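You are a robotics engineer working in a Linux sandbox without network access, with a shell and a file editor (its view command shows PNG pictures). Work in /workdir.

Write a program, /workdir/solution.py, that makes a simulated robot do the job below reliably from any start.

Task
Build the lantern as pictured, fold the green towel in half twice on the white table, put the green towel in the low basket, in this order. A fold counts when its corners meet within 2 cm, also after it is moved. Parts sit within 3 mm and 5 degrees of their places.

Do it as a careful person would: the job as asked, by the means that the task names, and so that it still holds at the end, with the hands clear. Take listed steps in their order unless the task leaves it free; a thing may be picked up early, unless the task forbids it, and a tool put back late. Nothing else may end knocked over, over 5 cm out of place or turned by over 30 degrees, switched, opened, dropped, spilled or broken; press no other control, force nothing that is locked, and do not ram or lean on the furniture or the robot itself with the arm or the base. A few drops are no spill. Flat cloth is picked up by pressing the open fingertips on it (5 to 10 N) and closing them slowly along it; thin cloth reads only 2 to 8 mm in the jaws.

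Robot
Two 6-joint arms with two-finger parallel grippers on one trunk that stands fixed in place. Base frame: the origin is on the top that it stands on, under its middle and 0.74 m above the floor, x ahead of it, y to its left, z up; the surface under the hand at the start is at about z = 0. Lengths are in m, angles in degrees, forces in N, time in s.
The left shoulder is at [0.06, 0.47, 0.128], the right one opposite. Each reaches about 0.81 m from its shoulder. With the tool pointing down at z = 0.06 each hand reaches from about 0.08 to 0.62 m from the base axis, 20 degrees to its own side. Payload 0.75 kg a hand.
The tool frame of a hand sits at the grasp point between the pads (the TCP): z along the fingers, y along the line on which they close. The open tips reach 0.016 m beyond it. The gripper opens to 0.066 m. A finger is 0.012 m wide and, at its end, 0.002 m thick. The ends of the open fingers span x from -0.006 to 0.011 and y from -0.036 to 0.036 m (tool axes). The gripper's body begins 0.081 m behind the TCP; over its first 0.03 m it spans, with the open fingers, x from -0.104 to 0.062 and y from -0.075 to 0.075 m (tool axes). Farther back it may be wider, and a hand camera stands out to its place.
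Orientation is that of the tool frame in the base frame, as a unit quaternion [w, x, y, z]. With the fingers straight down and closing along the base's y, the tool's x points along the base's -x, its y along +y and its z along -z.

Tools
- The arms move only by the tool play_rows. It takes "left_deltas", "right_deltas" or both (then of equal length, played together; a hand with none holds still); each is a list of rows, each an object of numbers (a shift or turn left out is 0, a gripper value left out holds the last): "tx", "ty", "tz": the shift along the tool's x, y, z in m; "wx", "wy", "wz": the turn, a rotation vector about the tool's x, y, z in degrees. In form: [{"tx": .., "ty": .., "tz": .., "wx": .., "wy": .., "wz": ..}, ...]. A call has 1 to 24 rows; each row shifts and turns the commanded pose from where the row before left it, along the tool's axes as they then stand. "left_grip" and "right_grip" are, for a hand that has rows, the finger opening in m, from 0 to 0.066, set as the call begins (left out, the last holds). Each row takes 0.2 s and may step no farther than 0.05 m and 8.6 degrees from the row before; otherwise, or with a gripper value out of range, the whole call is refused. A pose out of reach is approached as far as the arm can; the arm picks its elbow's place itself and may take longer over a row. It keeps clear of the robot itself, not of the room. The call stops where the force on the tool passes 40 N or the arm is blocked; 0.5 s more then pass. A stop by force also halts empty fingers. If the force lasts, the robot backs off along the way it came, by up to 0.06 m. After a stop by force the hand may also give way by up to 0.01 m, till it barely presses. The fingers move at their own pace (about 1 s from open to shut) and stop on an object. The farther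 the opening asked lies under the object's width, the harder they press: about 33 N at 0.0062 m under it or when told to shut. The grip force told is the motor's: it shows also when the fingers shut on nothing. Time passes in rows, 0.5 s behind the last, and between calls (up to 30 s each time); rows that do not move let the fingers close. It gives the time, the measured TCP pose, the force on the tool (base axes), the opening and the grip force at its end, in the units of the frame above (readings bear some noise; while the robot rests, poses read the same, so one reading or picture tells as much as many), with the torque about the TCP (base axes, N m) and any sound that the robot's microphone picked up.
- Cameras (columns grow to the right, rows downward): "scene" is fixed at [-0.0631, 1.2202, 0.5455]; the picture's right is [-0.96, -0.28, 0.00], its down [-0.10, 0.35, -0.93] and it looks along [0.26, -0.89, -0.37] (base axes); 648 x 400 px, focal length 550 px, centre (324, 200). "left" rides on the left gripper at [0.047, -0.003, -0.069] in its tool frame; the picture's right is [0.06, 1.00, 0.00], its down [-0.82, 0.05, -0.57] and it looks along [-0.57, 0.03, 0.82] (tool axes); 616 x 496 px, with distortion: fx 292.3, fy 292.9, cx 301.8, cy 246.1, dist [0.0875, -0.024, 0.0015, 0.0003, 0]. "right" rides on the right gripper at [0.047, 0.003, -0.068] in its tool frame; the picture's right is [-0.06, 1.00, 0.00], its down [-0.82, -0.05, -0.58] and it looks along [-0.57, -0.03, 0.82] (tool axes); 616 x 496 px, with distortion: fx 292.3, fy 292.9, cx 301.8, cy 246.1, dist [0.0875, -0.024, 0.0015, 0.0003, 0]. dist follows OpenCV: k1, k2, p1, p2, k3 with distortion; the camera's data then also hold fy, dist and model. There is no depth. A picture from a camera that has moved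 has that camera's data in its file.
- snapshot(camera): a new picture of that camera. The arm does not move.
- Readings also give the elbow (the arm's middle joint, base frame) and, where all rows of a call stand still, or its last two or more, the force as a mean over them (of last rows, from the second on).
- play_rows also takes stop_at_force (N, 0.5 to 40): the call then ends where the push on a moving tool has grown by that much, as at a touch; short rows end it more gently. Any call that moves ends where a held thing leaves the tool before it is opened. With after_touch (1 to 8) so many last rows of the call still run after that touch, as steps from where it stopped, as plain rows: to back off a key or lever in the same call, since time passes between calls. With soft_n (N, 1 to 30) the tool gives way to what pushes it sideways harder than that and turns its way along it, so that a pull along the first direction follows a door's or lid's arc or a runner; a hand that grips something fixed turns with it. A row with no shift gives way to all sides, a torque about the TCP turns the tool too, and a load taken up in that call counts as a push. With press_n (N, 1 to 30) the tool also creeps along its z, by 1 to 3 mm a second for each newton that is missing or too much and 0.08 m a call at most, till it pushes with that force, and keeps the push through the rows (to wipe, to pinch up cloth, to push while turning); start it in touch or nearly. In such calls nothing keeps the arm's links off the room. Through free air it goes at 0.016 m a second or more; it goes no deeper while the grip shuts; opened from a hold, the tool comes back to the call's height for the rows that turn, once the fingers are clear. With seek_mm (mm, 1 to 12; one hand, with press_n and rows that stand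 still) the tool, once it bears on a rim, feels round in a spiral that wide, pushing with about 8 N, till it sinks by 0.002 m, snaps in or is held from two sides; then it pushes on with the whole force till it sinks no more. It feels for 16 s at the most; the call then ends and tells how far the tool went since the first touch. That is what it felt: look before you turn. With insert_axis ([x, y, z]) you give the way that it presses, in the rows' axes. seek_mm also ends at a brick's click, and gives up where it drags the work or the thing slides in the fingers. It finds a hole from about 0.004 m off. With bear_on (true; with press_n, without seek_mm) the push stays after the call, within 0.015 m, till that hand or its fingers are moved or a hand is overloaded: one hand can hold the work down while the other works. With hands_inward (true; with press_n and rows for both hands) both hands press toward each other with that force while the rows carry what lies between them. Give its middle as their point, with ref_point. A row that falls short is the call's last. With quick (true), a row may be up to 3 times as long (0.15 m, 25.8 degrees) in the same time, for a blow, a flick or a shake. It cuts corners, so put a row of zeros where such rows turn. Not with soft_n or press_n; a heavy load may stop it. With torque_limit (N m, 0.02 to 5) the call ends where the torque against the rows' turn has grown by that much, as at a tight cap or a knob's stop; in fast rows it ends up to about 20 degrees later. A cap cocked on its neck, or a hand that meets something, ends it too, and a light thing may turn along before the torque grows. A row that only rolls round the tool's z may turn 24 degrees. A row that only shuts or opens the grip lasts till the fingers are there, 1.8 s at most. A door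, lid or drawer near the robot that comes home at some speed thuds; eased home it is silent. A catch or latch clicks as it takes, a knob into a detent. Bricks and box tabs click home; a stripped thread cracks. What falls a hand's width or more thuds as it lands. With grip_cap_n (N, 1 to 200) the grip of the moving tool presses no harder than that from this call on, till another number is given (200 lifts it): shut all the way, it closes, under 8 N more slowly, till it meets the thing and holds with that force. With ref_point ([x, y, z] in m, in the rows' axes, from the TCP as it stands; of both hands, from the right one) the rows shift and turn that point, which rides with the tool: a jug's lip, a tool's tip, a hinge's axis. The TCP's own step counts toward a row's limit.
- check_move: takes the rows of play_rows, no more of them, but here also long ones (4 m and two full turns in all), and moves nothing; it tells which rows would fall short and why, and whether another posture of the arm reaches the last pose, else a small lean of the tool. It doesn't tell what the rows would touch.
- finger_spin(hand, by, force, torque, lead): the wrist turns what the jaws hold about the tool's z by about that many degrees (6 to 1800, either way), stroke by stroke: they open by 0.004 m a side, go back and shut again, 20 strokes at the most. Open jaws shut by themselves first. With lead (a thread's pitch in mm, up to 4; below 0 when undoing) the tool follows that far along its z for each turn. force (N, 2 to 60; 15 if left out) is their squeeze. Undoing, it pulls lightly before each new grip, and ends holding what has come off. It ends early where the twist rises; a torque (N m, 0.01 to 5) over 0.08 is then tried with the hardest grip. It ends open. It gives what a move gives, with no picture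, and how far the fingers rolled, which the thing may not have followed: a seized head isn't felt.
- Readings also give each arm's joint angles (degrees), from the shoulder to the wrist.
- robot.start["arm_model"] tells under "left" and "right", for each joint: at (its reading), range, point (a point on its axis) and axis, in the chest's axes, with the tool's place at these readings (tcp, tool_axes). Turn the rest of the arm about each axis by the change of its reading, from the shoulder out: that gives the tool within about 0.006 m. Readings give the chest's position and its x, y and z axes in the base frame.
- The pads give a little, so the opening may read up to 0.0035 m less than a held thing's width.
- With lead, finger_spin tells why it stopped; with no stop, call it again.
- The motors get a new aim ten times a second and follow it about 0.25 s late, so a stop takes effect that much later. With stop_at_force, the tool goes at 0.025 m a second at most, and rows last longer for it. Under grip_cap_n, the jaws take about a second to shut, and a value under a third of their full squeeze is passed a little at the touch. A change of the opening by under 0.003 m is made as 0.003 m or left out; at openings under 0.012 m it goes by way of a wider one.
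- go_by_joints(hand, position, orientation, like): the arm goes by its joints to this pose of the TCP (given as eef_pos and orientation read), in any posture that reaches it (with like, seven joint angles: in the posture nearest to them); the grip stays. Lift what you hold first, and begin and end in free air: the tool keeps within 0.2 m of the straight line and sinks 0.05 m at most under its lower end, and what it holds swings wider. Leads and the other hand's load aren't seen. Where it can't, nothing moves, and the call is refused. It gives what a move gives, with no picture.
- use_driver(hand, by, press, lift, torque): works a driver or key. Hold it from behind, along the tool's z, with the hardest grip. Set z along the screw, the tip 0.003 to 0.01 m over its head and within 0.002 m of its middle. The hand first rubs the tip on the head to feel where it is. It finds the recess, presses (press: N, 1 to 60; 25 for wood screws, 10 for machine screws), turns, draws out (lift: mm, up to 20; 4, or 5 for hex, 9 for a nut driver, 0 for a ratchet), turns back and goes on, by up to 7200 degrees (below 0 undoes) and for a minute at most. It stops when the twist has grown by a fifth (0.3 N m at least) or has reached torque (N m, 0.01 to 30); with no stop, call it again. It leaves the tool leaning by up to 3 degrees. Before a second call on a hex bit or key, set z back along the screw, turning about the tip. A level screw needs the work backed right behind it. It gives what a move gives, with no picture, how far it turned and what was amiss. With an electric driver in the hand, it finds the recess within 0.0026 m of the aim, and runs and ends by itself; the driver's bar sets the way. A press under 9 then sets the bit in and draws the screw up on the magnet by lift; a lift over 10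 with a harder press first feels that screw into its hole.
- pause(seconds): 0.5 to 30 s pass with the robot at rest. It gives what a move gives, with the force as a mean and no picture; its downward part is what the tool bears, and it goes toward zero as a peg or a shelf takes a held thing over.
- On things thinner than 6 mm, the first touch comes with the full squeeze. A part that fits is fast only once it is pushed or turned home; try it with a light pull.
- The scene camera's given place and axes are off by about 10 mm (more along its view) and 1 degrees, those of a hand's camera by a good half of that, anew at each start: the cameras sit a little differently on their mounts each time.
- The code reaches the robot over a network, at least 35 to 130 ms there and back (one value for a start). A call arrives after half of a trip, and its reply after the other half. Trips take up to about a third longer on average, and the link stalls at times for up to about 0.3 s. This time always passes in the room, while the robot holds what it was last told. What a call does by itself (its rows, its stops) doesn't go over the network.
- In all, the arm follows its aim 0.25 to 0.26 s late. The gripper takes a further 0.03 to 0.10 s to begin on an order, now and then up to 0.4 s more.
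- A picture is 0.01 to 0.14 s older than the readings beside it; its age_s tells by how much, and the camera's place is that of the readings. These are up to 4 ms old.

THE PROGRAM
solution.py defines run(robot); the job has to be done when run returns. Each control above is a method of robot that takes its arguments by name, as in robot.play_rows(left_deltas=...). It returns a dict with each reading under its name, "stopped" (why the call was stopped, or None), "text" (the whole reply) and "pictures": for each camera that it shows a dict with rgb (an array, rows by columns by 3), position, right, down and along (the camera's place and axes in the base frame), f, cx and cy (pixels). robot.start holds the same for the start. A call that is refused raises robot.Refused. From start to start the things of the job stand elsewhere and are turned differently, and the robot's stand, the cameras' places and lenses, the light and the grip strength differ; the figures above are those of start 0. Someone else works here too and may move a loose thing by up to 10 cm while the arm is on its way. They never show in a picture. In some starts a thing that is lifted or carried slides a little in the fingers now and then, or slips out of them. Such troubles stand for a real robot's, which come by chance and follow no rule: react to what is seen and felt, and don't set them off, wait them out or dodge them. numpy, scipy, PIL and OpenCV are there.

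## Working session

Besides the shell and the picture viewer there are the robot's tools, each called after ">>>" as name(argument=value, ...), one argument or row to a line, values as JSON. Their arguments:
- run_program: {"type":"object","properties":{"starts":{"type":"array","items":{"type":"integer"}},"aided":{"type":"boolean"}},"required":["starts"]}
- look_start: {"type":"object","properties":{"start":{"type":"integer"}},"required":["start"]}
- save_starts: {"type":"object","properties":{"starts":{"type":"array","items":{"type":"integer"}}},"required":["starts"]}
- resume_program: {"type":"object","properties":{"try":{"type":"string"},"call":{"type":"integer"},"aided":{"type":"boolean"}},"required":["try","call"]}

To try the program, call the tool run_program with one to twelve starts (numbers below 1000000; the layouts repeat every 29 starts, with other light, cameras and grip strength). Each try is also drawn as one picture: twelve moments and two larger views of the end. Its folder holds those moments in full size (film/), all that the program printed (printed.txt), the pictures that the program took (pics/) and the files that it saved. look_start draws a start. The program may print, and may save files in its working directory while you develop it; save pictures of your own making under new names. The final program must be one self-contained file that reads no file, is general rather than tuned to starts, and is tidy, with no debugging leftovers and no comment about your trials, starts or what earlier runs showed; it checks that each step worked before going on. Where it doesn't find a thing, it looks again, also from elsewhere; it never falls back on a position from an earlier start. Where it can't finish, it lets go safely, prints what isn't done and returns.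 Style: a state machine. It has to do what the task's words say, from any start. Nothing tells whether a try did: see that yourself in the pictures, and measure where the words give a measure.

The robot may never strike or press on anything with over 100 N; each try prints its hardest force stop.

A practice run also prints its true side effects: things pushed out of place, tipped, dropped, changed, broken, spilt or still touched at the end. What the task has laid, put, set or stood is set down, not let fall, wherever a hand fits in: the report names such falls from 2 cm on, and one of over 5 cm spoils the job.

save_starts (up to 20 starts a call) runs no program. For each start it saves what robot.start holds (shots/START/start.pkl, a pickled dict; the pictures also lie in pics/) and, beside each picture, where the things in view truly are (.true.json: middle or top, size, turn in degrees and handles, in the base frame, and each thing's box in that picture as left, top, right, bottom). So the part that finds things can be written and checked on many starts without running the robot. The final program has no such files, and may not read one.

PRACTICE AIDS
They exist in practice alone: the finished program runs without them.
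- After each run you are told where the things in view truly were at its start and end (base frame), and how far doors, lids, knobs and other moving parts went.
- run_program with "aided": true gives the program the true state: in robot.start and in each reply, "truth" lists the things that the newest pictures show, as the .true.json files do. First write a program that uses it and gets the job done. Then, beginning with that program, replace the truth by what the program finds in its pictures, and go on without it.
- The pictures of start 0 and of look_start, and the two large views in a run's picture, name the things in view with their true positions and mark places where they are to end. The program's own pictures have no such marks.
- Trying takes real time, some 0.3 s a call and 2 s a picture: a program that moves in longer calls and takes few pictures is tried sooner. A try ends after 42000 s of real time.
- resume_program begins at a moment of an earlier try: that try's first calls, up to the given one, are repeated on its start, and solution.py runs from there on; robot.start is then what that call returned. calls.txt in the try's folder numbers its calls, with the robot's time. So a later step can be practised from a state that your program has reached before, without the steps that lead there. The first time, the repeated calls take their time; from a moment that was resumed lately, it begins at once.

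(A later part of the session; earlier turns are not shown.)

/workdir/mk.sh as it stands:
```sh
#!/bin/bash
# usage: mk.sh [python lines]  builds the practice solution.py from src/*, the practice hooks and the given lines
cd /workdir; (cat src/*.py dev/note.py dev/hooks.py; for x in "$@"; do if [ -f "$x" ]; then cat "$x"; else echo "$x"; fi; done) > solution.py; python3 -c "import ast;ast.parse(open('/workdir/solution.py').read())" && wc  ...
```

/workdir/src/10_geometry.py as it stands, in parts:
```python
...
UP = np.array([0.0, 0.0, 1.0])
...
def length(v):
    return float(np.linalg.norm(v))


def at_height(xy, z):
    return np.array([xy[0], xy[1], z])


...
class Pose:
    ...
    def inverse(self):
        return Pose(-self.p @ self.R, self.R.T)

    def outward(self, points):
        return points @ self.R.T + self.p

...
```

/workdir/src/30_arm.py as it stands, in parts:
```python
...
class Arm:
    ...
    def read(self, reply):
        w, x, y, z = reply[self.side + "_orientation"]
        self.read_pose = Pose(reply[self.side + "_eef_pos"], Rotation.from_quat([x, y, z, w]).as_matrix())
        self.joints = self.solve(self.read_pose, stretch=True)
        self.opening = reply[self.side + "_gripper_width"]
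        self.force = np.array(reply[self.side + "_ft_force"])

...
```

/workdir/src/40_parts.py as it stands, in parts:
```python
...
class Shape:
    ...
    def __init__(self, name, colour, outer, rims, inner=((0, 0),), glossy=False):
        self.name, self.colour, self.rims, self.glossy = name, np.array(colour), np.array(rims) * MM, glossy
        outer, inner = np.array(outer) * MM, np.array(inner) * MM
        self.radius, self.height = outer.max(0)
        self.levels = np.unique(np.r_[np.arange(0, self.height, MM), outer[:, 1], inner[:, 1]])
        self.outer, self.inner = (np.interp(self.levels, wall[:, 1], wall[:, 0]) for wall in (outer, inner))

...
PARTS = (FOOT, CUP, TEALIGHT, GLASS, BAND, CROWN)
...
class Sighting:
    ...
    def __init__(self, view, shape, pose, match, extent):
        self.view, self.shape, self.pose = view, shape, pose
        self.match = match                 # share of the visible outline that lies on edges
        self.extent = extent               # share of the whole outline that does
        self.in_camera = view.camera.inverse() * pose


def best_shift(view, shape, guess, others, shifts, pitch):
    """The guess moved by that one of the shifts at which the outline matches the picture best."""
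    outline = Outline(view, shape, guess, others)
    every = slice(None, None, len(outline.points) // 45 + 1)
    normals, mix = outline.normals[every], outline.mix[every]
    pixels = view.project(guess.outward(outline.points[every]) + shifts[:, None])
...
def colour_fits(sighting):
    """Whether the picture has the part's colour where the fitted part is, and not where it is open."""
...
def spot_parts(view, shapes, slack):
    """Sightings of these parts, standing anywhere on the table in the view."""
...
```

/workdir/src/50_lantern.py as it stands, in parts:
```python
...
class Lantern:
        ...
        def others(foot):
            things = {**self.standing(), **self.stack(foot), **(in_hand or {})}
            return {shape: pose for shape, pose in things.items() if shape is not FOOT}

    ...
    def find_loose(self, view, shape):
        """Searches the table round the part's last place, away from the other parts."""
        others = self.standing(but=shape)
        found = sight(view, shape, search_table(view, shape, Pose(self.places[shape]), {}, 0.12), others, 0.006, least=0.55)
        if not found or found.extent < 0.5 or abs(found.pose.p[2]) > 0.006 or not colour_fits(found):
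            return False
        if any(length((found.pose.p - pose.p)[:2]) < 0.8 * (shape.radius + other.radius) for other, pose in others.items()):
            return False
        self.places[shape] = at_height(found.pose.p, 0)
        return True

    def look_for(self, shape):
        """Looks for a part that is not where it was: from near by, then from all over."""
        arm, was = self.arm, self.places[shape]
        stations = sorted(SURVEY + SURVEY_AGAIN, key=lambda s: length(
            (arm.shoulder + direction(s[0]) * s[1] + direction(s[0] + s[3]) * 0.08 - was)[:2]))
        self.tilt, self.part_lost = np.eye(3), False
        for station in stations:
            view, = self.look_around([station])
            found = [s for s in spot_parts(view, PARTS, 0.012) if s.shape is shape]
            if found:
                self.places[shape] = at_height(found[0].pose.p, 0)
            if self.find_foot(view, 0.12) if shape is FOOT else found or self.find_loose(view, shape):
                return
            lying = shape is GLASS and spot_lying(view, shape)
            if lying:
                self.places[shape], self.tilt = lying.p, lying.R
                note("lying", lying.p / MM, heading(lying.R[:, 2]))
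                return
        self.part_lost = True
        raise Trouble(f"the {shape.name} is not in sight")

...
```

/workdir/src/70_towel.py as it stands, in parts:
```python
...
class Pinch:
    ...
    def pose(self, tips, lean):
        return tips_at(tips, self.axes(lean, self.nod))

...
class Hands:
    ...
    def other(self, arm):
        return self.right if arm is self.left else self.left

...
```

```bash
cd /workdir && rm -rf bak_src_13 && cp -r src bak_src_15 && python3 - <<'EOF'
import re
p='src/40_parts.py'; s=open(p).read()
s=s.replace('''        self.in_camera = view.camera.inverse() * pose

''','''        self.in_camera = view.camera.inverse() * pose

    def at_level(self, z):
        """The part's place if it stands on this level; its distance is what a picture tells least well."""
        ray = self.pose.outward(UP * self.shape.height / 2) - self.view.camera.p
        return self.pose.p + ray * (z - self.pose.p[2]) / ray[2]

''',1)
open(p,'w').write(s)
p='src/50_lantern.py'; s=open(p).read()
s=s.replace('''abs(found.pose.p[2]) > 0.006 or not colour_fits(found):
            return False
        if any(length((found.pose.p - pose.p)[:2]) < 0.8 * (shape.radius + other.radius) for other, pose in others.items()):
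            return False
        self.places[shape] = at_height(found.pose.p, 0)
''','''abs(found.pose.p[2]) > 0.0003 / shape.radius or not colour_fits(found):
            return False
        if any(length((found.at_level(0) - pose.p)[:2]) < 0.8 * (shape.radius + other.radius) for other, pose in others.items()):
            return False
        self.places[shape] = found.at_level(0)
''',1)
s=s.replace('''            found = [s for s in spot_parts(view, PARTS, 0.012) if s.shape is shape]
            if found:
                self.places[shape] = at_height(found[0].pose.p, 0)
''','''            found = [s for s in spot_parts(view, PARTS, max(0.012, 0.00035 / shape.radius)) if s.shape is shape]
            if found:
                self.places[shape] = found[0].at_level(0)
''',1)
open(p,'w').write(s)
EOF
grep -n "0.0003" src/50_lantern.py; cat dev/st.py; cat dev/f2stat.py
```

```text
194:        if not found or found.extent < 0.5 or abs(found.pose.p[2]) > 0.0003 / shape.radius or not colour_fits(found):
209:            found = [s for s in spot_parts(view, PARTS, max(0.012, 0.00035 / shape.radius)) if s.shape is shape]
import sys,glob,re
import numpy as np
# one line per step: corner misfits (c1,c2,c3 against c0), and the grips
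for d in sorted(glob.glob('/workdir/runs/%s*'%sys.argv[1])):
    st=''; call=''; out=[]; ws=[]; last=None
    def flush():
        global ws,last
        if last is None: return
        c,top=last; f=lambda v:'%d,%d'%tuple(v[:2])
        if st in('fold_once','mend_half'): t='1-0 %s 2-3 %s'%(f(c[1]-c[0]),f(c[2]-c[3]))
        elif st in('open_flap','slide_towel','let_go'): t=None
        else: t=' '.join(f(c[i]-c[0]) for i in (1,2,3))+' MAX %d'%max(np.linalg.norm((a-b)[:2]) for a in c for b in c)
        out.append('\n   %s@%s %s | %s top %s'%(st,call,' '.join(ws),t,top) if t else ' %s(%s)'%(st[:4],' '.join(ws+[top]))); ws=[]; last=None
    for l in open(d+'/notes.txt'):
        l=re.sub(' +',' ',l).replace('[ ','[').replace(' ]',']'); w=l.split()
        if l.startswith('=='): flush(); st=w[1]; call=w[-3]
        elif l.startswith('VAR'): out.append(l.strip())
        elif l.startswith('take'): ws.append(w[1][0]+w[-1])
        elif l.startswith('shut'): ws.append('w'+'/'.join(w[1:]))
        elif l.startswith('pinch'): ws.append('F%.0f'%float(w[-1].strip(']')))
        elif l.startswith('goal'): ws.append('g'+','.join(w[2:]).replace('.','').strip('[]'))
        elif l.startswith('TROUBLE'):
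            if any(k in st for k in ('flap','towel','fold','half','quart','basket')): ws.append('!'+l[8:40].strip()+'!')
            else: out.append('!')
        elif l.startswith('misfit'): out.append('  seen '+' '.join('%d,%d'%tuple(round(float(x)) for x in g.split()) for g in re.findall(r'\[(.*?)\]',l)))
        elif l.startswith('TRUTH'): last=np.array([list(map(int,p.split(','))) for p in w[1:5]]),l.split('top ')[1].split()[0]
    flush(); print(d.split('_')[-1],''.join(out),'END',st)
import sys,glob,re,numpy as np
# per second fold: grip width, excess of the inner layers, shift of the upper half; and the effect of slides and carries
def tru(l): return np.array([list(map(int,p.split(','))) for p in l.split()[1:5]])
def ms(c,basket=False):
    d=(c-c[0])[:,:2]; d=np.c_[d[:,0],-d[:,1]] if basket else d[:,::-1]
    L=d[:,0]; return 'e01 %d e32 %d s %.1f lat %d %d %d'%(-L[1],L[3]-L[2],(L[2]+L[3]-L[1])/2,*d[1:,1])
for d in sorted(sum([glob.glob('/workdir/runs/%s*'%a) for a in sys.argv[1:]],[])):
    st=''; last=None; info=''; two=False; o=[]
    L=open(d+'/notes.txt').read().split('\n')
    for i,l in enumerate(L):
        l=re.sub(' +',' ',l).replace('[ ','[').replace(' ]',']')
        if l.startswith('=='):
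            if last is not None:
                if st=='fold_twice' and np.ptp(last[:,1])<80: two=True; o.append('F2 %s %s'%(info,ms(last)))
                elif st=='slide_towel' and two: o.append('   slide %s %s'%(info,ms(last)))
                elif st=='lay_in_basket': o.append('   basket %s'%ms(last,True))
            st=l.split()[1]; last=None; info=''
        elif l.startswith('TRUTH'): last=tru(l)
        elif l.startswith('shut'): info+=' w'+l.split()[1]
        elif l.startswith('slid'): info+=str(re.findall(r'\[.*?\]',l)[1])
    if o: print(d.split('/')[-1][:3],d[-3:],' |'.join(o))
```

```bash
cd /workdir && python3 - <<'EOF'
p='src/40_parts.py'; s=open(p).read()
s=s.replace('''        self.radius, self.height = outer.max(0)
''','''        self.radius, self.height = outer.max(0)
        self.doubt = 0.00033 / self.radius         # how much too high or low it may seem to stand
''',1)
open(p,'w').write(s)
p='src/50_lantern.py'; s=open(p).read()
s=s.replace("> 0.0003 / shape.radius or","> shape.doubt or").replace("max(0.012, 0.00035 / shape.radius)","max(0.012, shape.doubt)")
open(p,'w').write(s)
EOF
./mk.sh "BAIL=8" "MEND=True"
```

```text
2265 solution.py
```

>>> run_program(
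  starts=[253,254,255,256,257,259,260,261,262,263,264,265],
  aided=true,
)

```text
start 253: the program ran to its end; ended at 639 s after 392 calls; force stops 0; side effects: none; picture: runs/126_start253/film.png
truly, at the start (base frame, m): lantern foot middle [0.119, 0.318, 0.015], turned 5.0 degrees; lantern cup middle [0.241, 0.079, 0.007], turned 42.0 degrees; lantern tealight middle [0.21, 0.384, 0.009], turned 93.0 degrees; lantern glass middle [0.519, 0.24, 0.035], turned -7.0 degrees; lantern band middle [0.409, 0.28, 0.008], turned 72.0 degrees; lantern crown middle [0.259, 0.266, 0.013], turned -70.0 degrees; green towel middle [0.375, -0.123, 0.004], its own corners [[0.245, -0.359, 0.003], [0.384, -0.232, 0.008], [0.49, 0.121, 0.003], [0.406, -0.063, 0.008]], 81% lying open; white table top [0.35, -0.1, 0.0], turned -90.0 degrees; low basket top [0.399, -0.456, 0.004], turned -87.0 degrees; leaflet middle [0.628, -0.101, 0.133], turned -91.0 degrees; laundry powder box middle [0.7, 0.25, 0.118], turned -90.0 degrees; low basket middle [0.399, -0.456, 0.034], turned -87.0 degrees
truly, at the end (base frame, m): lantern foot middle [0.323, 0.405, 0.015], turned 60.0 degrees; lantern glass middle [0.323, 0.405, 0.059], turned 6.0 degrees; lantern band middle [0.323, 0.405, 0.032], turned 84.0 degrees; lantern crown middle [0.323, 0.405, 0.1], turned -39.0 degrees; green towel middle [0.375, -0.452, 0.015], its own corners [[0.258, -0.392, 0.007], [0.249, -0.396, 0.011], [0.254, -0.408, 0.019], [0.271, -0.394, 0.024]], 27% lying open; white table top [0.35, -0.1, 0.0], turned -90.0 degrees; low basket top [0.399, -0.456, 0.004], turned -87.0 degrees; low basket middle [0.399, -0.456, 0.034], turned -87.0 degrees; parts bin middle [0.395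, -0.66, 0.063], turned -90.0 degrees; parts bin middle [0.65, 0.46, 0.063], turned -90.0 degrees; fabric softener middle [0.7, -0.45, 0.132], turned -90.0 degrees
truly, parts that move: washing machine start button slides from 0 (shut) to 2 (open) mm: -0 at the start, -0 to -0 on the way, -0 at the end
pick_part: the fingers have missed the band
Done.

start 254: the program ran to its end; ended at 770 s after 470 calls; force stops 1, the hardest at 42 N; side effects: none; picture: runs/126_start254/film.png
truly, at the start (base frame, m): lantern foot middle [0.182, 0.113, 0.015], turned -69.0 degrees; lantern cup middle [0.182, 0.328, 0.007], turned 123.0 degrees; lantern tealight middle [0.514, 0.193, 0.009], turned 103.0 degrees; lantern glass middle [0.338, 0.157, 0.035], turned 103.0 degrees; lantern band middle [0.395, 0.338, 0.008], turned -11.0 degrees; lantern crown middle [0.091, 0.238, 0.013], turned -74.0 degrees; green towel middle [0.356, -0.119, 0.004], its own corners [[0.215, -0.349, 0.003], [0.36, -0.228, 0.008], [0.481, 0.119, 0.003], [0.389, -0.061, 0.008]], 81% lying open; white table top [0.35, -0.1, 0.0], turned -90.0 degrees; low basket top [0.385, -0.47, 0.004], turned -90.0 degrees; leaflet middle [0.653, -0.118, 0.133], turned -86.0 degrees; laundry powder box middle [0.7, 0.25, 0.118], turned -90.0 degrees; low basket middle [0.385, -0.47, 0.034], turned -90.0 degrees
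truly, at the end (base frame, m): lantern foot middle [0.322, 0.437, 0.015], turned -3.0 degrees; lantern glass middle [0.323, 0.436, 0.059], turned 143.0 degrees; lantern band middle [0.324, 0.437, 0.032], turned 3.0 degrees; lantern crown middle [0.322, 0.436, 0.1], turned 2.0 degrees; green towel middle [0.368, -0.461, 0.019], its own corners [[0.265, -0.394, 0.007], [0.254, -0.405, 0.009], [0.253, -0.408, 0.015], [0.259, -0.402, 0.023]], 26% lying open; white table top [0.35, -0.1, 0.0], turned -90.0 degrees; low basket top [0.385, -0.47, 0.004], turned -90.0 degrees; low basket middle [0.385, -0.47, 0.034], turned -90.0 degrees; parts bin middle [0.395, -0.66, 0.063], turned -90.0 degrees; lid middle [0.7, -0.45, 0.249], turned -90.0 degrees; parts bin middle [0.65, 0.46, 0.063], turned -90.0 degrees; fabric softener middle [0.7, -0.45, 0.132], turned -90.0 degrees
truly, parts that move: washing machine start button slides from 0 (shut) to 2 (open) mm: -0 at the start, -0 to -0 on the way, -0 at the end
pick_part: the cup is not held as it should be
put_back: stopped in row 1 (left hand): the held thing left the tool
fit_part: stopped in row 2 (left hand): the force on the tool passed its limit at 42 N (the readings are from after the stop)
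pick_part: stopped in row 3 (left hand): the held thing left the tool
pick_part: the fingers have missed the band
Done.

start 255: the program ran to its end; ended at 622 s after 361 calls; force stops 0; side effects: none; picture: runs/126_start255/film.png
truly, at the start (base frame, m): lantern foot middle [0.112, 0.094, 0.015], turned -138.0 degrees; lantern cup middle [0.392, 0.319, 0.007], turned 46.0 degrees; lantern tealight middle [0.264, 0.349, 0.009], turned -99.0 degrees; lantern glass middle [0.342, 0.215, 0.035], turned -153.0 degrees; lantern band middle [0.484, 0.29, 0.008], turned -105.0 degrees; lantern crown middle [0.096, 0.332, 0.013], turned 93.0 degrees; green towel middle [0.379, -0.098, 0.004], its own corners [[0.244, -0.331, 0.003], [0.386, -0.207, 0.008], [0.499, 0.143, 0.003], [0.411, -0.039, 0.008]], 81% lying open; white table top [0.35, -0.1, 0.0], turned -90.0 degrees; low basket top [0.374, -0.463, 0.004], turned -92.0 degrees; leaflet middle [0.652, -0.12, 0.133], turned -86.0 degrees; laundry powder box middle [0.7, 0.25, 0.118], turned -90.0 degrees; low basket middle [0.374, -0.463, 0.034], turned -92.0 degrees
truly, at the end (base frame, m): lantern foot middle [0.334, 0.431, 0.015], turned -42.0 degrees; lantern glass middle [0.334, 0.432, 0.059], turned -174.0 degrees; lantern band middle [0.333, 0.433, 0.032], turned -90.0 degrees; lantern crown middle [0.335, 0.432, 0.1], turned 162.0 degrees; green towel middle [0.358, -0.453, 0.016], its own corners [[0.249, -0.383, 0.007], [0.242, -0.385, 0.012], [0.243, -0.391, 0.019], [0.263, -0.379, 0.025]], 27% lying open; white table top [0.35, -0.1, 0.0], turned -90.0 degrees; low basket top [0.374, -0.463, 0.004], turned -92.0 degrees; low basket middle [0.374, -0.463, 0.034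], turned -92.0 degrees; parts bin middle [0.395, -0.66, 0.063], turned -90.0 degrees; parts bin middle [0.65, 0.46, 0.063], turned -90.0 degrees; fabric softener middle [0.7, -0.45, 0.132], turned -90.0 degrees
truly, parts that move: washing machine start button slides from 0 (shut) to 2 (open) mm: -0 at the start, -0 to -0 on the way, -0 at the end; washing machine power button slides from 0 (shut) to 2 (open) mm: -0 at the start, -0 to -0 on the way, -0 at the end
pick_part: the glass has been moved
Done.

start 256: the program ran to its end; ended at 659 s after 381 calls; force stops 0; side effects: none; picture: runs/126_start256/film.png
truly, at the start (base frame, m): lantern foot middle [0.192, 0.168, 0.015], turned -65.0 degrees; lantern cup middle [0.369, 0.345, 0.007], turned 60.0 degrees; lantern tealight middle [0.128, 0.282, 0.009], turned -21.0 degrees; lantern glass middle [0.461, 0.279, 0.035], turned 0.0 degrees; lantern band middle [0.237, 0.439, 0.008], turned 59.0 degrees; lantern crown middle [0.489, 0.186, 0.013], turned -71.0 degrees; green towel middle [0.331, -0.11, 0.004], its own corners [[0.196, -0.343, 0.003], [0.338, -0.219, 0.008], [0.451, 0.131, 0.003], [0.363, -0.051, 0.008]], 81% lying open; white table top [0.35, -0.1, 0.0], turned -90.0 degrees; leaflet middle [0.655, -0.106, 0.133], turned -93.0 degrees; laundry powder box middle [0.7, 0.25, 0.118], turned -90.0 degrees; low basket middle [0.384, -0.467, 0.034], turned -91.0 degrees
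truly, at the end (base frame, m): lantern foot middle [0.423, 0.44, 0.015], turned -33.0 degrees; lantern glass middle [0.422, 0.441, 0.059], turned -9.0 degrees; lantern band middle [0.423, 0.441, 0.032], turned 68.0 degrees; lantern crown middle [0.421, 0.441, 0.1], turned -74.0 degrees; green towel middle [0.37, -0.461, 0.016], its own corners [[0.266, -0.396, 0.007], [0.259, -0.398, 0.012], [0.244, -0.403, 0.016], [0.263, -0.395, 0.026]], 28% lying open; white table top [0.35, -0.1, 0.0], turned -90.0 degrees; low basket top [0.384, -0.467, 0.004], turned -91.0 degrees; low basket middle [0.384, -0.467, 0.034], turned -91.0 degrees; parts bin middle [0.395, -0.66, 0.063], turned -90.0 degrees; lid middle [0.7, -0.45, 0.249], turned -90.0 degrees; parts bin middle [0.65, 0.46, 0.063], turned -90.0 degrees; fabric softener middle [0.7, -0.45, 0.132], turned -90.0 degrees
truly, parts that move: washing machine start button slides from 0 (shut) to 2 (open) mm: -0 at the start, -0 to -0 on the way, -0 at the end
Done.

start 257: the program ran to its end; ended at 684 s after 411 calls; force stops 0; side effects: none; picture: runs/126_start257/film.png
truly, at the start (base frame, m): lantern foot middle [0.134, 0.111, 0.015], turned 167.0 degrees; lantern cup middle [0.119, 0.276, 0.007], turned 29.0 degrees; lantern tealight middle [0.248, 0.256, 0.009], turned -6.0 degrees; lantern glass middle [0.459, 0.257, 0.035], turned -156.0 degrees; lantern band middle [0.44, 0.422, 0.008], turned 60.0 degrees; lantern crown middle [0.312, 0.145, 0.013], turned -166.0 degrees; green towel middle [0.36, -0.116, 0.004], its own corners [[0.228, -0.35, 0.003], [0.368, -0.225, 0.008], [0.476, 0.127, 0.003], [0.391, -0.057, 0.008]], 81% lying open; white table top [0.35,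 -0.1, 0.0], turned -90.0 degrees; low basket top [0.382, -0.455, 0.004], turned -92.0 degrees; leaflet middle [0.637, -0.079, 0.133], turned -87.0 degrees; laundry powder box middle [0.7, 0.25, 0.118], turned -90.0 degrees; low basket middle [0.382, -0.455, 0.034], turned -92.0 degrees; parts bin middle [0.65, 0.46, 0.063], turned -90.0 degrees
truly, at the end (base frame, m): lantern foot middle [0.318, 0.412, 0.015], turned -126.0 degrees; lantern glass middle [0.318, 0.411, 0.059], turned -140.0 degrees; lantern band middle [0.318, 0.41, 0.032], turned 82.0 degrees; lantern crown middle [0.318, 0.411, 0.1], turned -126.0 degrees; green towel middle [0.364, -0.448, 0.016], its own corners [[0.249, -0.383, 0.007], [0.24, -0.387, 0.011], [0.243, -0.395, 0.023], [0.262, -0.398, 0.028]], 27% lying open; white table top [0.35, -0.1, 0.0], turned -90.0 degrees; low basket top [0.382, -0.455, 0.004], turned -92.0 degrees; low basket middle [0.382, -0.455, 0.034], turned -92.0 degrees; parts bin middle [0.395, -0.66, 0.063], turned -90.0 degrees; lid middle [0.7, -0.45, 0.249], turned -90.0 degrees; parts bin middle [0.65, 0.46, 0.063], turned -90.0 degrees; fabric softener middle [0.7, -0.45, 0.132], turned -90.0 degrees
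truly, parts that move: washing machine start button slides from 0 (shut) to 2 (open) mm: -0 at the start, -0 to -0 on the way, -0 at the end
pick_part: the tealight has been moved
pick_part: the crown is not held as it should be
Done.

start 259: the program ran to its end; ended at 655 s after 399 calls; force stops 0; side effects: none; picture: runs/126_start259/film.png
truly, at the start (base frame, m): lantern foot middle [0.14, 0.176, 0.015], turned -114.0 degrees; lantern cup middle [0.246, 0.407, 0.007], turned -132.0 degrees; lantern tealight middle [0.393, 0.273, 0.009], turned -175.0 degrees; lantern glass middle [0.471, 0.173, 0.035], turned -94.0 degrees; lantern band middle [0.121, 0.298, 0.008], turned -161.0 degrees; lantern crown middle [0.375, 0.352, 0.013], turned -119.0 degrees; green towel middle [0.306, -0.111, 0.004], its own corners [[0.189, -0.354, 0.003], [0.321, -0.22, 0.008], [0.408, 0.138, 0.003], [0.334, -0.051, 0.008]], 81% lying open; white table top [0.35, -0.1, 0.0], turned -90.0 degrees; leaflet middle [0.639, -0.081, 0.133], turned -93.0 degrees; laundry powder box middle [0.7, 0.25, 0.118], turned -90.0 degrees; low basket middle [0.377, -0.461, 0.034], turned -90.0 degrees; parts bin middle [0.65, 0.46, 0.063], turned -90.0 degrees
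truly, at the end (base frame, m): lantern foot middle [0.442, 0.451, 0.015], turned -88.0 degrees; lantern glass middle [0.443, 0.451, 0.059], turned -91.0 degrees; lantern band middle [0.443, 0.452, 0.032], turned -132.0 degrees; lantern crown middle [0.442, 0.451, 0.1], turned 170.0 degrees; green towel middle [0.358, -0.454, 0.017], its own corners [[0.263, -0.378, 0.009], [0.255, -0.375, 0.015], [0.249, -0.388, 0.019], [0.264, -0.38, 0.027]], 27% lying open; white table top [0.35, -0.1, 0.0], turned -90.0 degrees; low basket top [0.377, -0.461, 0.004], turned -90.0 degrees; low basket middle [0.377, -0.461, 0.034], turned -90.0 degrees; parts bin middle [0.395, -0.66, 0.063], turned -90.0 degrees; lid middle [0.7, -0.45, 0.249], turned -90.0 degrees; parts bin middle [0.65, 0.46, 0.063], turned -90.0 degrees; fabric softener middle [0.7, -0.45, 0.132], turned -90.0 degrees
truly, parts that move: washing machine start button slides from 0 (shut) to 2 (open) mm: -0 at the start, -0 to -0 on the way, -0 at the end
pick_part: stopped in row 5 (left hand): the held thing left the tool
put_back: stopped in row 1 (left hand): the held thing left the tool
pick_part: the band has been moved
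Done.

start 260: the program ran to its end; ended at 762 s after 461 calls; force stops 0; side effects: none; picture: runs/126_start260/film.png
truly, at the start (base frame, m): lantern foot middle [0.198, 0.095, 0.015], turned -130.0 degrees; lantern tealight middle [0.39, 0.308, 0.009], turned 101.0 degrees; lantern glass middle [0.399, 0.39, 0.035], turned -9.0 degrees; lantern band middle [0.545, 0.275, 0.008], turned -8.0 degrees; lantern crown middle [0.272, 0.411, 0.013], turned 103.0 degrees; green towel middle [0.371, -0.112, 0.004], its own corners [[0.238, -0.346, 0.003], [0.378, -0.221, 0.008], [0.489, 0.13, 0.003], [0.402, -0.053, 0.008]], 81% lying open; white table top [0.35, -0.1, 0.0], turned -90.0 degrees; low basket top [0.39, -0.456, 0.004], turned -88.0 degrees; leaflet middle [0.65, -0.078, 0.133], turned -91.0 degrees; laundry powder box middle [0.7, 0.25, 0.118], turned -90.0 degrees; low basket middle [0.39, -0.456, 0.034], turned -88.0 degrees
truly, at the end (base frame, m): lantern foot middle [0.466, 0.479, 0.015], turned -158.0 degrees; lantern glass middle [0.467, 0.479, 0.059], turned -94.0 degrees; lantern band middle [0.466, 0.479, 0.032], turned -66.0 degrees; lantern crown middle [0.467, 0.479, 0.1], turned 29.0 degrees; green towel middle [0.368, -0.451, 0.019], its own corners [[0.268, -0.381, 0.008], [0.259, -0.393, 0.011], [0.258, -0.382, 0.016], [0.26, -0.384, 0.022]], 26% lying open; white table top [0.35, -0.1, 0.0], turned -90.0 degrees; low basket top [0.39, -0.456, 0.004], turned -88.0 degrees; low basket middle [0.39, -0.456, 0.034], turned -88.0 degrees; parts bin middle [0.395, -0.66, 0.063], turned -90.0 degrees; lid middle [0.7, -0.45, 0.249], turned -90.0 degrees; parts bin middle [0.65, 0.46, 0.063], turned -90.0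 degrees; fabric softener middle [0.7, -0.45, 0.132], turned -90.0 degrees
truly, parts that move: washing machine start button slides from 0 (shut) to 2 (open) mm: -0 at the start, -0 to -0 on the way, -0 at the end
fit_part: the crown is not held as it should be
fold_once: the fingers have missed the towel
Done.

start 261: the program ran to its end; ended at 693 s after 407 calls; force stops 0; side effects: none; picture: runs/126_start261/film.png
truly, at the start (base frame, m): lantern foot middle [0.202, 0.163, 0.015], turned 112.0 degrees; lantern cup middle [0.057, 0.283, 0.007], turned -40.0 degrees; lantern tealight middle [0.357, 0.383, 0.009], turned 27.0 degrees; lantern glass middle [0.532, 0.204, 0.035], turned 68.0 degrees; lantern band middle [0.513, 0.323, 0.008], turned -103.0 degrees; lantern crown middle [0.386, 0.216, 0.013], turned -1.0 degrees; green towel middle [0.397, -0.118, 0.004], its own corners [[0.275, -0.356, 0.003], [0.409, -0.228, 0.008], [0.504, 0.129, 0.003], [0.426, -0.058, 0.008]], 81% lying open; white table top [0.35, -0.1, 0.0], turned -90.0 degrees; low basket top [0.383, -0.454, 0.004], turned -89.0 degrees; washing machine start button middle [0.213, 0.745, 0.021], slid to -0.0 (shut 0.0, open 0.002); washing machine power button middle [0.213, 0.85, 0.021], slid to -0.0 (shut 0.0, open 0.002); leaflet middle [0.645, -0.074, 0.133], turned -91.0 degrees; low basket middle [0.383, -0.454, 0.034], turned -89.0 degrees
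truly, at the end (base frame, m): lantern foot middle [0.264, 0.437, 0.015], turned 170.0 degrees; lantern glass middle [0.264, 0.437, 0.059], turned 28.0 degrees; lantern band middle [0.264, 0.437, 0.032], turned -73.0 degrees; lantern crown middle [0.265, 0.438, 0.1], turned 29.0 degrees; green towel middle [0.361, -0.451, 0.017], its own corners [[0.249, -0.39, 0.007], [0.242, -0.394, 0.009], [0.248, -0.384, 0.019], [0.261, -0.384, 0.028]], 27% lying open; white table top [0.35, -0.1, 0.0], turned -90.0 degrees; low basket top [0.383, -0.454, 0.004], turned -89.0 degrees; low basket middle [0.383, -0.454, 0.034], turned -89.0 degrees; parts bin middle [0.395, -0.66, 0.063], turned -90.0 degrees; lid middle [0.7, -0.45, 0.249], turned -90.0 degrees; parts bin middle [0.65, 0.46, 0.063], turned -90.0 degrees; washing machine start button middle [0.213, 0.745, 0.021], slid to -0.0 (shut 0.0, open 0.002); fabric softener middle [0.7, -0.45, 0.132], turned -90.0 degrees
truly, parts that move: washing machine start button slides from 0 (shut) to 2 (open) mm: -0 at the start, -0 to -0 on the way, -0 at the end; washing machine power button slides from 0 (shut) to 2 (open) mm: -0 at the start, -0 to -0 on the way, -0 at the end
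pick_part: stopped in row 5 (left hand): the held thing left the tool
pick_part: a finger has come down on the glass
pick_part: stopped in row 5 (left hand): the held thing left the tool
pick_part: the fingers have missed the band
Done.

start 262: the program ran to its end; ended at 690 s after 424 calls; force stops 0; side effects: none; picture: runs/126_start262/film.png
truly, at the start (base frame, m): lantern foot middle [0.278, 0.164, 0.015], turned -119.0 degrees; lantern cup middle [0.156, 0.237, 0.007], turned 17.0 degrees; lantern tealight middle [0.168, 0.358, 0.009], turned 9.0 degrees; lantern glass middle [0.491, 0.194, 0.035], turned 159.0 degrees; lantern band middle [0.36, 0.308, 0.008], turned 86.0 degrees; lantern crown middle [0.021, 0.215, 0.013], turned 52.0 degrees; green towel middle [0.391, -0.103, 0.004], its own corners [[0.257, -0.337, 0.003], [0.398, -0.212, 0.008], [0.509, 0.139, 0.003], [0.422, -0.044, 0.008]], 81% lying open; white table top [0.35, -0.1, 0.0], turned -90.0 degrees; low basket top [0.365, -0.463, 0.004], turned -88.0 degrees; leaflet middle [0.645, -0.083, 0.133], turned -91.0 degrees; laundry powder box middle [0.7, 0.25, 0.118], turned -90.0 degrees; low basket middle [0.365, -0.463, 0.034], turned -88.0 degrees; parts bin middle [0.65, 0.46, 0.063], turned -90.0 degrees
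truly, at the end (base frame, m): lantern foot middle [0.331, 0.428, 0.015], turned -72.0 degrees; lantern glass middle [0.331, 0.428, 0.059], turned 163.0 degrees; lantern band middle [0.332, 0.428, 0.032], turned 105.0 degrees; lantern crown middle [0.332, 0.428, 0.1], turned 142.0 degrees; green towel middle [0.352, -0.458, 0.02], its own corners [[0.26, -0.389, 0.007], [0.255, -0.389, 0.012], [0.239, -0.393, 0.02], [0.245, -0.387, 0.025]], 25% lying open; white table top [0.35, -0.1, 0.0], turned -90.0 degrees; low basket top [0.365, -0.463, 0.004], turned -88.0 degrees; low basket middle [0.365, -0.463, 0.034], turned -88.0 degrees; parts bin middle [0.395, -0.66, 0.063], turned -90.0 degrees; lid middle [0.7, -0.45, 0.249], turned -90.0 degrees; parts bin middle [0.65, 0.46, 0.063], turned -90.0 degrees; fabric softener middle [0.7, -0.45, 0.132], turned -90.0 degrees
truly, parts that move: washing machine start button slides from 0 (shut) to 2 (open) mm: -0 at the start, -0 to -0 on the way, -0 at the end
Done.

start 263: the program ran to its end; ended at 521 s after 320 calls; force stops 0; side effects: none; picture: runs/126_start263/film.png
truly, at the start (base frame, m): lantern foot middle [0.176, 0.269, 0.015], turned -8.0 degrees; lantern cup middle [0.418, 0.377, 0.007], turned -84.0 degrees; lantern tealight middle [0.264, 0.118, 0.009], turned -103.0 degrees; lantern glass middle [0.32, 0.317, 0.035], turned 168.0 degrees; lantern band middle [0.5, 0.286, 0.008], turned 100.0 degrees; lantern crown middle [0.318, 0.463, 0.013], turned -140.0 degrees; green towel middle [0.327, -0.092, 0.004], its own corners [[0.229, -0.343, 0.003], [0.35, -0.199, 0.008], [0.408, 0.164, 0.003], [0.349, -0.029, 0.008]], 81% lying open; white table top [0.35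, -0.1, 0.0], turned -90.0 degrees; low basket top [0.388, -0.462, 0.004], turned -91.0 degrees; leaflet middle [0.626, -0.094, 0.133], turned -92.0 degrees; low basket middle [0.388, -0.462, 0.034], turned -91.0 degrees; laundry powder box middle [0.7, 0.25, 0.118], turned -90.0 degrees
truly, at the end (base frame, m): lantern foot middle [0.453, 0.481, 0.015], turned -46.0 degrees; lantern glass middle [0.454, 0.481, 0.059], turned 99.0 degrees; lantern band middle [0.455, 0.481, 0.032], turned 25.0 degrees; lantern crown middle [0.454, 0.481, 0.1], turned 154.0 degrees; green towel middle [0.247, -0.007, 0.011], its own corners [[0.274, -0.256, 0.003], [0.284, -0.065, 0.008], [0.359, 0.075, 0.003], [0.188, 0.059, 0.052]], 58% lying open; white table top [0.35, -0.1, 0.0], turned -90.0 degrees; low basket top [0.388, -0.462, 0.004], turned -91.0 degrees; low basket middle [0.388, -0.462, 0.034], turned -91.0 degrees; leaflet middle [0.626, -0.094, 0.133], turned -92.0 degrees; parts bin middle [0.395, -0.66, 0.063], turned -90.0 degrees
truly, parts that move: washing machine start button slides from 0 (shut) to 2 (open) mm: -0 at the start, -0 to -0 on the way, -0 at the end
pick_part: the fingers have missed the band
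pick_part: the fingers have missed the band
pick_part: the fingers have missed the band
check_fold: a corner of the fold is not to be seen
check_fold: a corner of the fold is not to be seen
check_fold: a corner of the fold is not to be seen
check_fold: a corner of the fold is not to be seen
check_fold: a corner of the fold is not to be seen
check_fold: a corner of the fold is not to be seen
check_fold: a corner of the fold is not to be seen
check_fold: a corner of the fold is not to be seen

start 264: the program ran to its end; ended at 661 s after 400 calls; force stops 0; side effects: none; picture: runs/126_start264/film.png
truly, at the start (base frame, m): lantern foot middle [0.16, 0.188, 0.015], turned -140.0 degrees; lantern cup middle [0.196, 0.399, 0.007], turned -122.0 degrees; lantern tealight middle [0.301, 0.423, 0.009], turned 57.0 degrees; lantern glass middle [0.573, 0.171, 0.035], turned -159.0 degrees; lantern band middle [0.435, 0.295, 0.008], turned 22.0 degrees; lantern crown middle [0.373, 0.164, 0.013], turned -96.0 degrees; green towel middle [0.371, -0.112, 0.004], its own corners [[0.238, -0.346, 0.003], [0.378, -0.221, 0.008], [0.489, 0.13, 0.003], [0.402, -0.053, 0.008]], 81% lying open; white table top [0.35, -0.1, 0.0], turned -90.0 degrees; low basket top [0.398, -0.463, 0.004], turned -91.0 degrees; leaflet middle [0.647, -0.104, 0.133], turned -94.0 degrees; low basket middle [0.398, -0.463, 0.034], turned -91.0 degrees; laundry powder box middle [0.7, 0.25, 0.118], turned -90.0 degrees
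truly, at the end (base frame, m): lantern foot middle [0.406, 0.419, 0.015], turned -78.0 degrees; lantern glass middle [0.407, 0.42, 0.059], turned -128.0 degrees; lantern band middle [0.407, 0.42, 0.032], turned 41.0 degrees; lantern crown middle [0.407, 0.42, 0.1], turned -59.0 degrees; green towel middle [0.374, -0.46, 0.016], its own corners [[0.282, -0.376, 0.007], [0.265, -0.379, 0.014], [0.268, -0.388, 0.022], [0.287, -0.388, 0.028]], 26% lying open; white table top [0.35, -0.1, 0.0], turned -90.0 degrees; low basket top [0.398, -0.463, 0.004], turned -91.0 degrees; low basket middle [0.398, -0.463, 0.034], turned -91.0 degrees; parts bin middle [0.395, -0.66, 0.063], turned -90.0 degrees; lid middle [0.7, -0.45, 0.249], turned -90.0 degrees; parts bin middle [0.65, 0.46, 0.063], turned -90.0 degrees; fabric softener middle [0.7, -0.45, 0.132], turned -90.0 degrees
truly, parts that move: washing machine start button slides from 0 (shut) to 2 (open) mm: -0 at the start, -0 to -0 on the way, -0 at the end
Done.

start 265: the program ran to its end; ended at 901 s after 551 calls; force stops 0; side effects: none; picture: runs/126_start265/film.png
truly, at the start (base frame, m): lantern foot middle [0.289, 0.175, 0.015], turned -179.0 degrees; lantern cup middle [0.455, 0.324, 0.007], turned 58.0 degrees; lantern tealight middle [0.44, 0.204, 0.009], turned 66.0 degrees; lantern glass middle [0.55, 0.311, 0.035], turned 105.0 degrees; lantern band middle [0.069, 0.245, 0.008], turned 104.0 degrees; lantern crown middle [0.239, 0.35, 0.013], turned -5.0 degrees; green towel middle [0.405, -0.105, 0.004], its own corners [[0.269, -0.337, 0.003], [0.411, -0.214, 0.008], [0.526, 0.136, 0.003], [0.437, -0.046, 0.008]], 81% lying open; white table top [0.35, -0.1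, 0.0], turned -90.0 degrees; low basket top [0.455, -0.468, 0.004], turned -91.0 degrees; leaflet middle [0.66, -0.116, 0.133], turned -89.0 degrees; laundry powder box middle [0.7, 0.25, 0.118], turned -90.0 degrees; low basket middle [0.455, -0.468, 0.034], turned -91.0 degrees
truly, at the end (base frame, m): lantern foot middle [0.331, 0.433, 0.015], turned -135.0 degrees; lantern glass middle [0.332, 0.434, 0.059], turned 94.0 degrees; lantern band middle [0.332, 0.434, 0.032], turned -174.0 degrees; lantern crown middle [0.331, 0.434, 0.1], turned 32.0 degrees; green towel middle [0.436, -0.456, 0.017], its own corners [[0.352, -0.376, 0.019], [0.336, -0.38, 0.013], [0.334, -0.376, 0.029], [0.336, -0.376, 0.039]], 26% lying open; white table top [0.35, -0.1, 0.0], turned -90.0 degrees; low basket top [0.455, -0.468, 0.004], turned -91.0 degrees; low basket middle [0.455, -0.468, 0.034], turned -91.0 degrees; parts bin middle [0.395, -0.66, 0.063], turned -90.0 degrees; lid middle [0.7, -0.45, 0.249], turned -90.0 degrees; parts bin middle [0.65, 0.46, 0.063], turned -90.0 degrees; fabric softener middle [0.7, -0.45, 0.132], turned -90.0 degrees
truly, parts that move: washing machine start button slides from 0 (shut) to 2 (open) mm: -0 at the start, -0 to -0 on the way, -0 at the end
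pick_part: the cup has been moved
pick_part: stopped in row 4 (left hand): the held thing left the tool
put_back: stopped in row 2 (left hand): the held thing left the tool
pick_up_towel: the lowest layer has stayed on the table
pick_up_towel: the fingers have not caught all layers
pick_up_towel: the fingers have not caught all layers
pick_up_towel: the fingers have not caught all layers
pick_up_towel: the fingers have not caught all layers
Done.
```

```bash
cd /workdir && python3 dev/st.py 126 && python3 dev/f2stat.py 126
```

```text
start253 ! open(r4.3 18) open(r4.9 13) slid(12)
   fold_once@263 F6 F9 w6.5/4.1 g-18,9 g-0,-2 | 1-0 2,-11 2-3 1,-11 top 18  seen 1,1 3,-10  seen 2,-10 4,-10
   fold_twice@304 F5 w7.7 g-0,-9 | 1,-12 10,-12 1,4 MAX 18 top 37  seen -4,22 -7,8 slid(36)
   pick_up_towel@356 F1 w10.0 | 2,-3 8,5 2,15 MAX 18 top 372
   lay_in_basket@374  | -9,-4 -4,-16 13,-2 MAX 22 top 45 END end
start254 !!!!! open(r4.3 18) open(r3.9 10) slid(10)
   fold_once@338 F2 F10 w7.8/4.7 g-11,1 g-4,-7 | 1-0 7,-11 2-3 -1,-13 top 22  seen 6,1 1,-11  seen 2,-10 6,-13
   fold_twice@380 F-2 w7.4 g-9,4 | 8,-12 3,-15 5,-11 MAX 15 top 39  seen 0,13 2,3 slid(41)
   pick_up_towel@433 F2 w11.3 | 8,-1 3,7 3,13 MAX 14 top 373
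   lay_in_basket@452  | -11,-11 -12,-14 -6,-8 MAX 18 top 44 END end
start255 ! open(l5.0 18) open(r4.0 10) slid(9)
   fold_once@256 F3 F11 w6.5/5.9 g-13,-0 g-7,-8 | 1-0 5,-13 2-3 -4,-13 top 23  seen 3,0 4,-13  seen -4,-12 0,-15
   fold_twice@295 F5 w6.7 g-1,-2 | 6,-13 7,-12 -2,7 MAX 21 top 49  seen -3,23 -9,18
   pick_up_towel@326 F4 w9.9 | 2,3 1,16 -3,31 MAX 31 top 373
   lay_in_basket@344  | -7,-2 -6,-8 14,4 MAX 23 top 50 END end
start256  open(r4.6 18) open(r3.8 9) slid(9)
   fold_once@242 F6 F7 w8.0/3.8 g-15,5 g3,-2 | 1-0 2,-11 2-3 0,-12 top 19  seen 0,0 2,-13  seen 1,-11 3,-12
   fold_twice@288 F-0 w7.3 g2,-1 | 2,-11 4,-30 3,-13 MAX 30 top 38  seen 1,21 2,-1 slid(37)
   pick_up_towel@343 F2 w9.5 | 1,-1 5,4 -3,9 MAX 10 top 374
   lay_in_basket@363  | -7,-2 -22,-7 -3,1 MAX 23 top 41 END end
start257 !! open(r5.2 18) open(r3.5 9) slid(9)
   fold_once@270 F6 F8 w6.7/6.7 g-9,-1 g-3,-9 | 1-0 4,-12 2-3 -3,-10 top 22  seen 3,0 -1,-11  seen -1,-8 1,-11
   fold_twice@321 F-0 w6.4 g-1,-0 | 5,-12 11,-15 18,4 MAX 20 top 51  seen 1,20 4,9 slid(51)
   pick_up_towel@372 F2 w10.4 | 5,-4 10,8 17,16 MAX 23 top 373
   lay_in_basket@394  | -9,-4 -6,-12 13,-15 MAX 24 top 47 END end
start259 !!! open(r3.9 18) open(r5.1 9) slid(9)
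   fold_once@270 F11 F11 w3.9/4.3 g-18,4 g4,-6 | 1-0 0,-9 2-3 -2,-9 top 22  seen 2,0 0,-11  seen -2,-8 3,-10
   fold_twice@316 F9 w7.1 g-2,-8 | -3,-9 6,-14 1,1 MAX 15 top 33  seen 0,21 -6,10 slid(33)
   pick_up_towel@365 F2 w9.5 | -8,13 2,17 -5,25 MAX 25 top 369
   lay_in_basket@383  | -8,3 -14,-10 1,-2 MAX 17 top 42 END end
start260 ! open(r4.8 18) open(r5.2 9) slid(9)
   fold_once@287 F13 F3 w8.0/0.0 !the fingers have missed the towe! | 1-0 265,10 2-3 285,4 top 23 let_(12)
   fold_once@322 F1 F12 w3.4/4.2 g-19,2 g-8,-5 | 1-0 15,-14 2-3 -5,-16 top 23  seen 13,0 14,-14  seen -4,-16 -2,-14
   fold_twice@368 F2 w7.4 g-11,1 | 15,-13 0,-12 4,-10 MAX 19 top 36  seen 2,8 -1,6 slid(38)
   pick_up_towel@423 F0 w9.3 | 8,9 -9,19 -5,24 MAX 24 top 371
   lay_in_basket@443  | -9,-12 -10,-1 -8,-3 MAX 15 top 41 END end
start261 !!!! open(r0.0 r0.0 r0.0 r0.0 r2.9 18) open(r4.4 29) slid(15)
   fold_once@297 F10 F11 w8.4/6.2 g-12,0 g-4,-8 | 1-0 7,-14 2-3 -3,-13 top 23  seen 6,1 3,-12  seen -2,-12 0,-14
   fold_twice@337 F4 w7.0 g-6,-0 | 7,-14 -2,-10 1,2 MAX 17 top 39  seen 5,20 3,17
   pick_up_towel@369 F2 w11.0 | 8,-4 -4,13 4,25 MAX 29 top 371
   lay_in_basket@389  | -7,-4 -1,6 12,6 MAX 21 top 43 END end
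start262  open(l5.5 18) open(r5.2 28) slid(10)
   fold_once@292 F9 F11 w7.0/5.5 g-13,-0 g-2,-3 | 1-0 5,-14 2-3 -4,-15 top 22  seen 2,0 5,-15  seen -1,-13 1,-14
   fold_twice@342 F2 w6.7 g-2,-5 | 5,-14 5,-18 1,-7 MAX 18 top 33  seen -3,15 -3,8 slid(32)
   pick_up_towel@392 F2 w9.6 | 5,1 0,11 -7,19 MAX 21 top 369
   lay_in_basket@410  | -5,0 -21,-4 -15,2 MAX 21 top 46 END end
start263 !!! open(l3.9 52) let_(!a corner of the fold is not to b! 52) let_(!a corner of the fold is not to b! 52) let_(!a corner of the fold is not to b! 52) let_(!a corner of the fold is not to b! 52) let_(!a corner of the fold is not to b! 52) let_(!a corner of the fold is not to b! 52) let_(!a corner of the fold is not to b! 52) END end
start264  open(r4.8 18) open(r3.6 12) slid(11)
   fold_once@262 F12 F12 w4.0/4.2 g-17,2 g-1,-8 | 1-0 -2,-9 2-3 -3,-9 top 22  seen 1,1 -1,-10  seen -2,-9 1,-10
   fold_twice@308 F1 w6.5 g1,-8 | -1,-9 9,-11 11,5 MAX 18 top 42  seen 12,24 13,6 slid(41)
   pick_up_towel@364 F4 w10.2 | -19,26 -8,33 -4,43 MAX 43 top 375
   lay_in_basket@382  | -17,-3 -14,-12 5,-12 MAX 23 top 41 END end
start265 !!! open(r4.5 18) open(r6.0 11) slid(10)
   fold_once@282 F8 F8 w8.3/4.0 g-9,-2 g-2,-4 | 1-0 5,-10 2-3 0,-12 top 21  seen 4,0 3,-10  seen 0,-11 0,-14
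   fold_twice@324 F2 w6.5 g2,-1 | 5,-10 8,-9 8,1 MAX 12 top 38  seen 6,17 6,11
   pick_up_towel@355 F6 w8.5 !the lowest layer has stayed on t! | 27,-16 19,1 28,15 MAX 31 top 51 let_(36)
   pick_up_towel@389 F4 w7.5 !the fingers have not caught all! | 23,-23 16,-10 17,-3 MAX 32 top 40 let_(35)
   pick_up_towel@417 F4 w7.5 !the fingers have not caught all! | 22,-25 16,-14 16,-10 MAX 33 top 41 let_(35) slid(35)
   pick_up_towel@462 F3 w8.3 !the fingers have not caught all! | 24,-14 14,-9 14,-2 MAX 27 top 41 let_(35)
   pick_up_towel@490 F4 w7.5 !the fingers have not caught all! | 21,-16 13,-7 14,-4 MAX 26 top 44 let_(35)
   pick_up_towel@517 F4 w8.5 | -2,31 -33,69 -30,77 MAX 82 top 373
   lay_in_basket@533  | -16,-4 -18,0 -16,0 MAX 18 top 42 END end
126 253 F2  w7.7 e01 12 e32 16 s 2.0 lat 1 10 1 |   slide [10.5 33.1 0.] e01 12 e32 16 s 2.0 lat 2 11 1 |   basket e01 9 e32 17 s 9.0 lat 4 16 2
126 254 F2  w7.4 e01 12 e32 4 s -7.0 lat 8 3 5 |   slide [15. 21.1 0.] e01 12 e32 5 s -6.5 lat 8 4 6 |   basket e01 11 e32 6 s -3.5 lat 11 14 8
126 255 F2  w6.7 e01 13 e32 19 s 4.0 lat 6 7 -2 |   basket e01 7 e32 20 s 7.5 lat 2 8 -4
126 256 F2  w7.3 e01 11 e32 17 s -16.0 lat 2 4 3 |   slide [11. 36.1 0.] e01 11 e32 18 s -16.5 lat 1 4 2 |   basket e01 7 e32 19 s -9.0 lat 2 7 -1
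126 257 F2  w6.4 e01 12 e32 19 s 0.5 lat 5 11 18 |   slide [10.9 24.2 0.] e01 12 e32 19 s 0.5 lat 4 10 17 |   basket e01 9 e32 19 s 8.0 lat 4 12 15
126 259 F2  w7.1 e01 9 e32 15 s -2.0 lat -3 6 1 |   slide [11.4 30.4 0.] e01 9 e32 14 s -1.5 lat -2 7 1 |   basket e01 8 e32 15 s -2.5 lat -3 10 2
126 260 F2  w7.4 e01 13 e32 2 s -4.5 lat 15 0 4 |   slide [14. 23.1 0.] e01 13 e32 2 s -4.5 lat 16 1 5 |   basket e01 9 e32 2 s -4.5 lat 12 1 3
126 261 F2  w7.0 e01 14 e32 12 s 3.0 lat 7 -2 1 |   basket e01 7 e32 13 s 9.0 lat 4 -6 -6
126 262 F2  w6.7 e01 14 e32 11 s -5.5 lat 5 5 1 |   slide [10. 26.1 0.] e01 14 e32 11 s -5.5 lat 6 5 1 |   basket e01 5 e32 6 s -15.5 lat 0 4 -2
126 264 F2  w6.5 e01 9 e32 16 s 1.5 lat -1 9 11 |   slide [19. 23.1 0.] e01 8 e32 17 s 1.5 lat -2 9 11 |   basket e01 17 e32 19 s 4.0 lat 3 12 12
126 265 F2  w6.5 e01 10 e32 10 s 1.0 lat 5 8 8 |   slide [35.5 -8.9 0.] e01 16 e32 5 s -7.5 lat 24 19 16 |   basket e01 16 e32 2 s -9.0 lat 4 0 0
```

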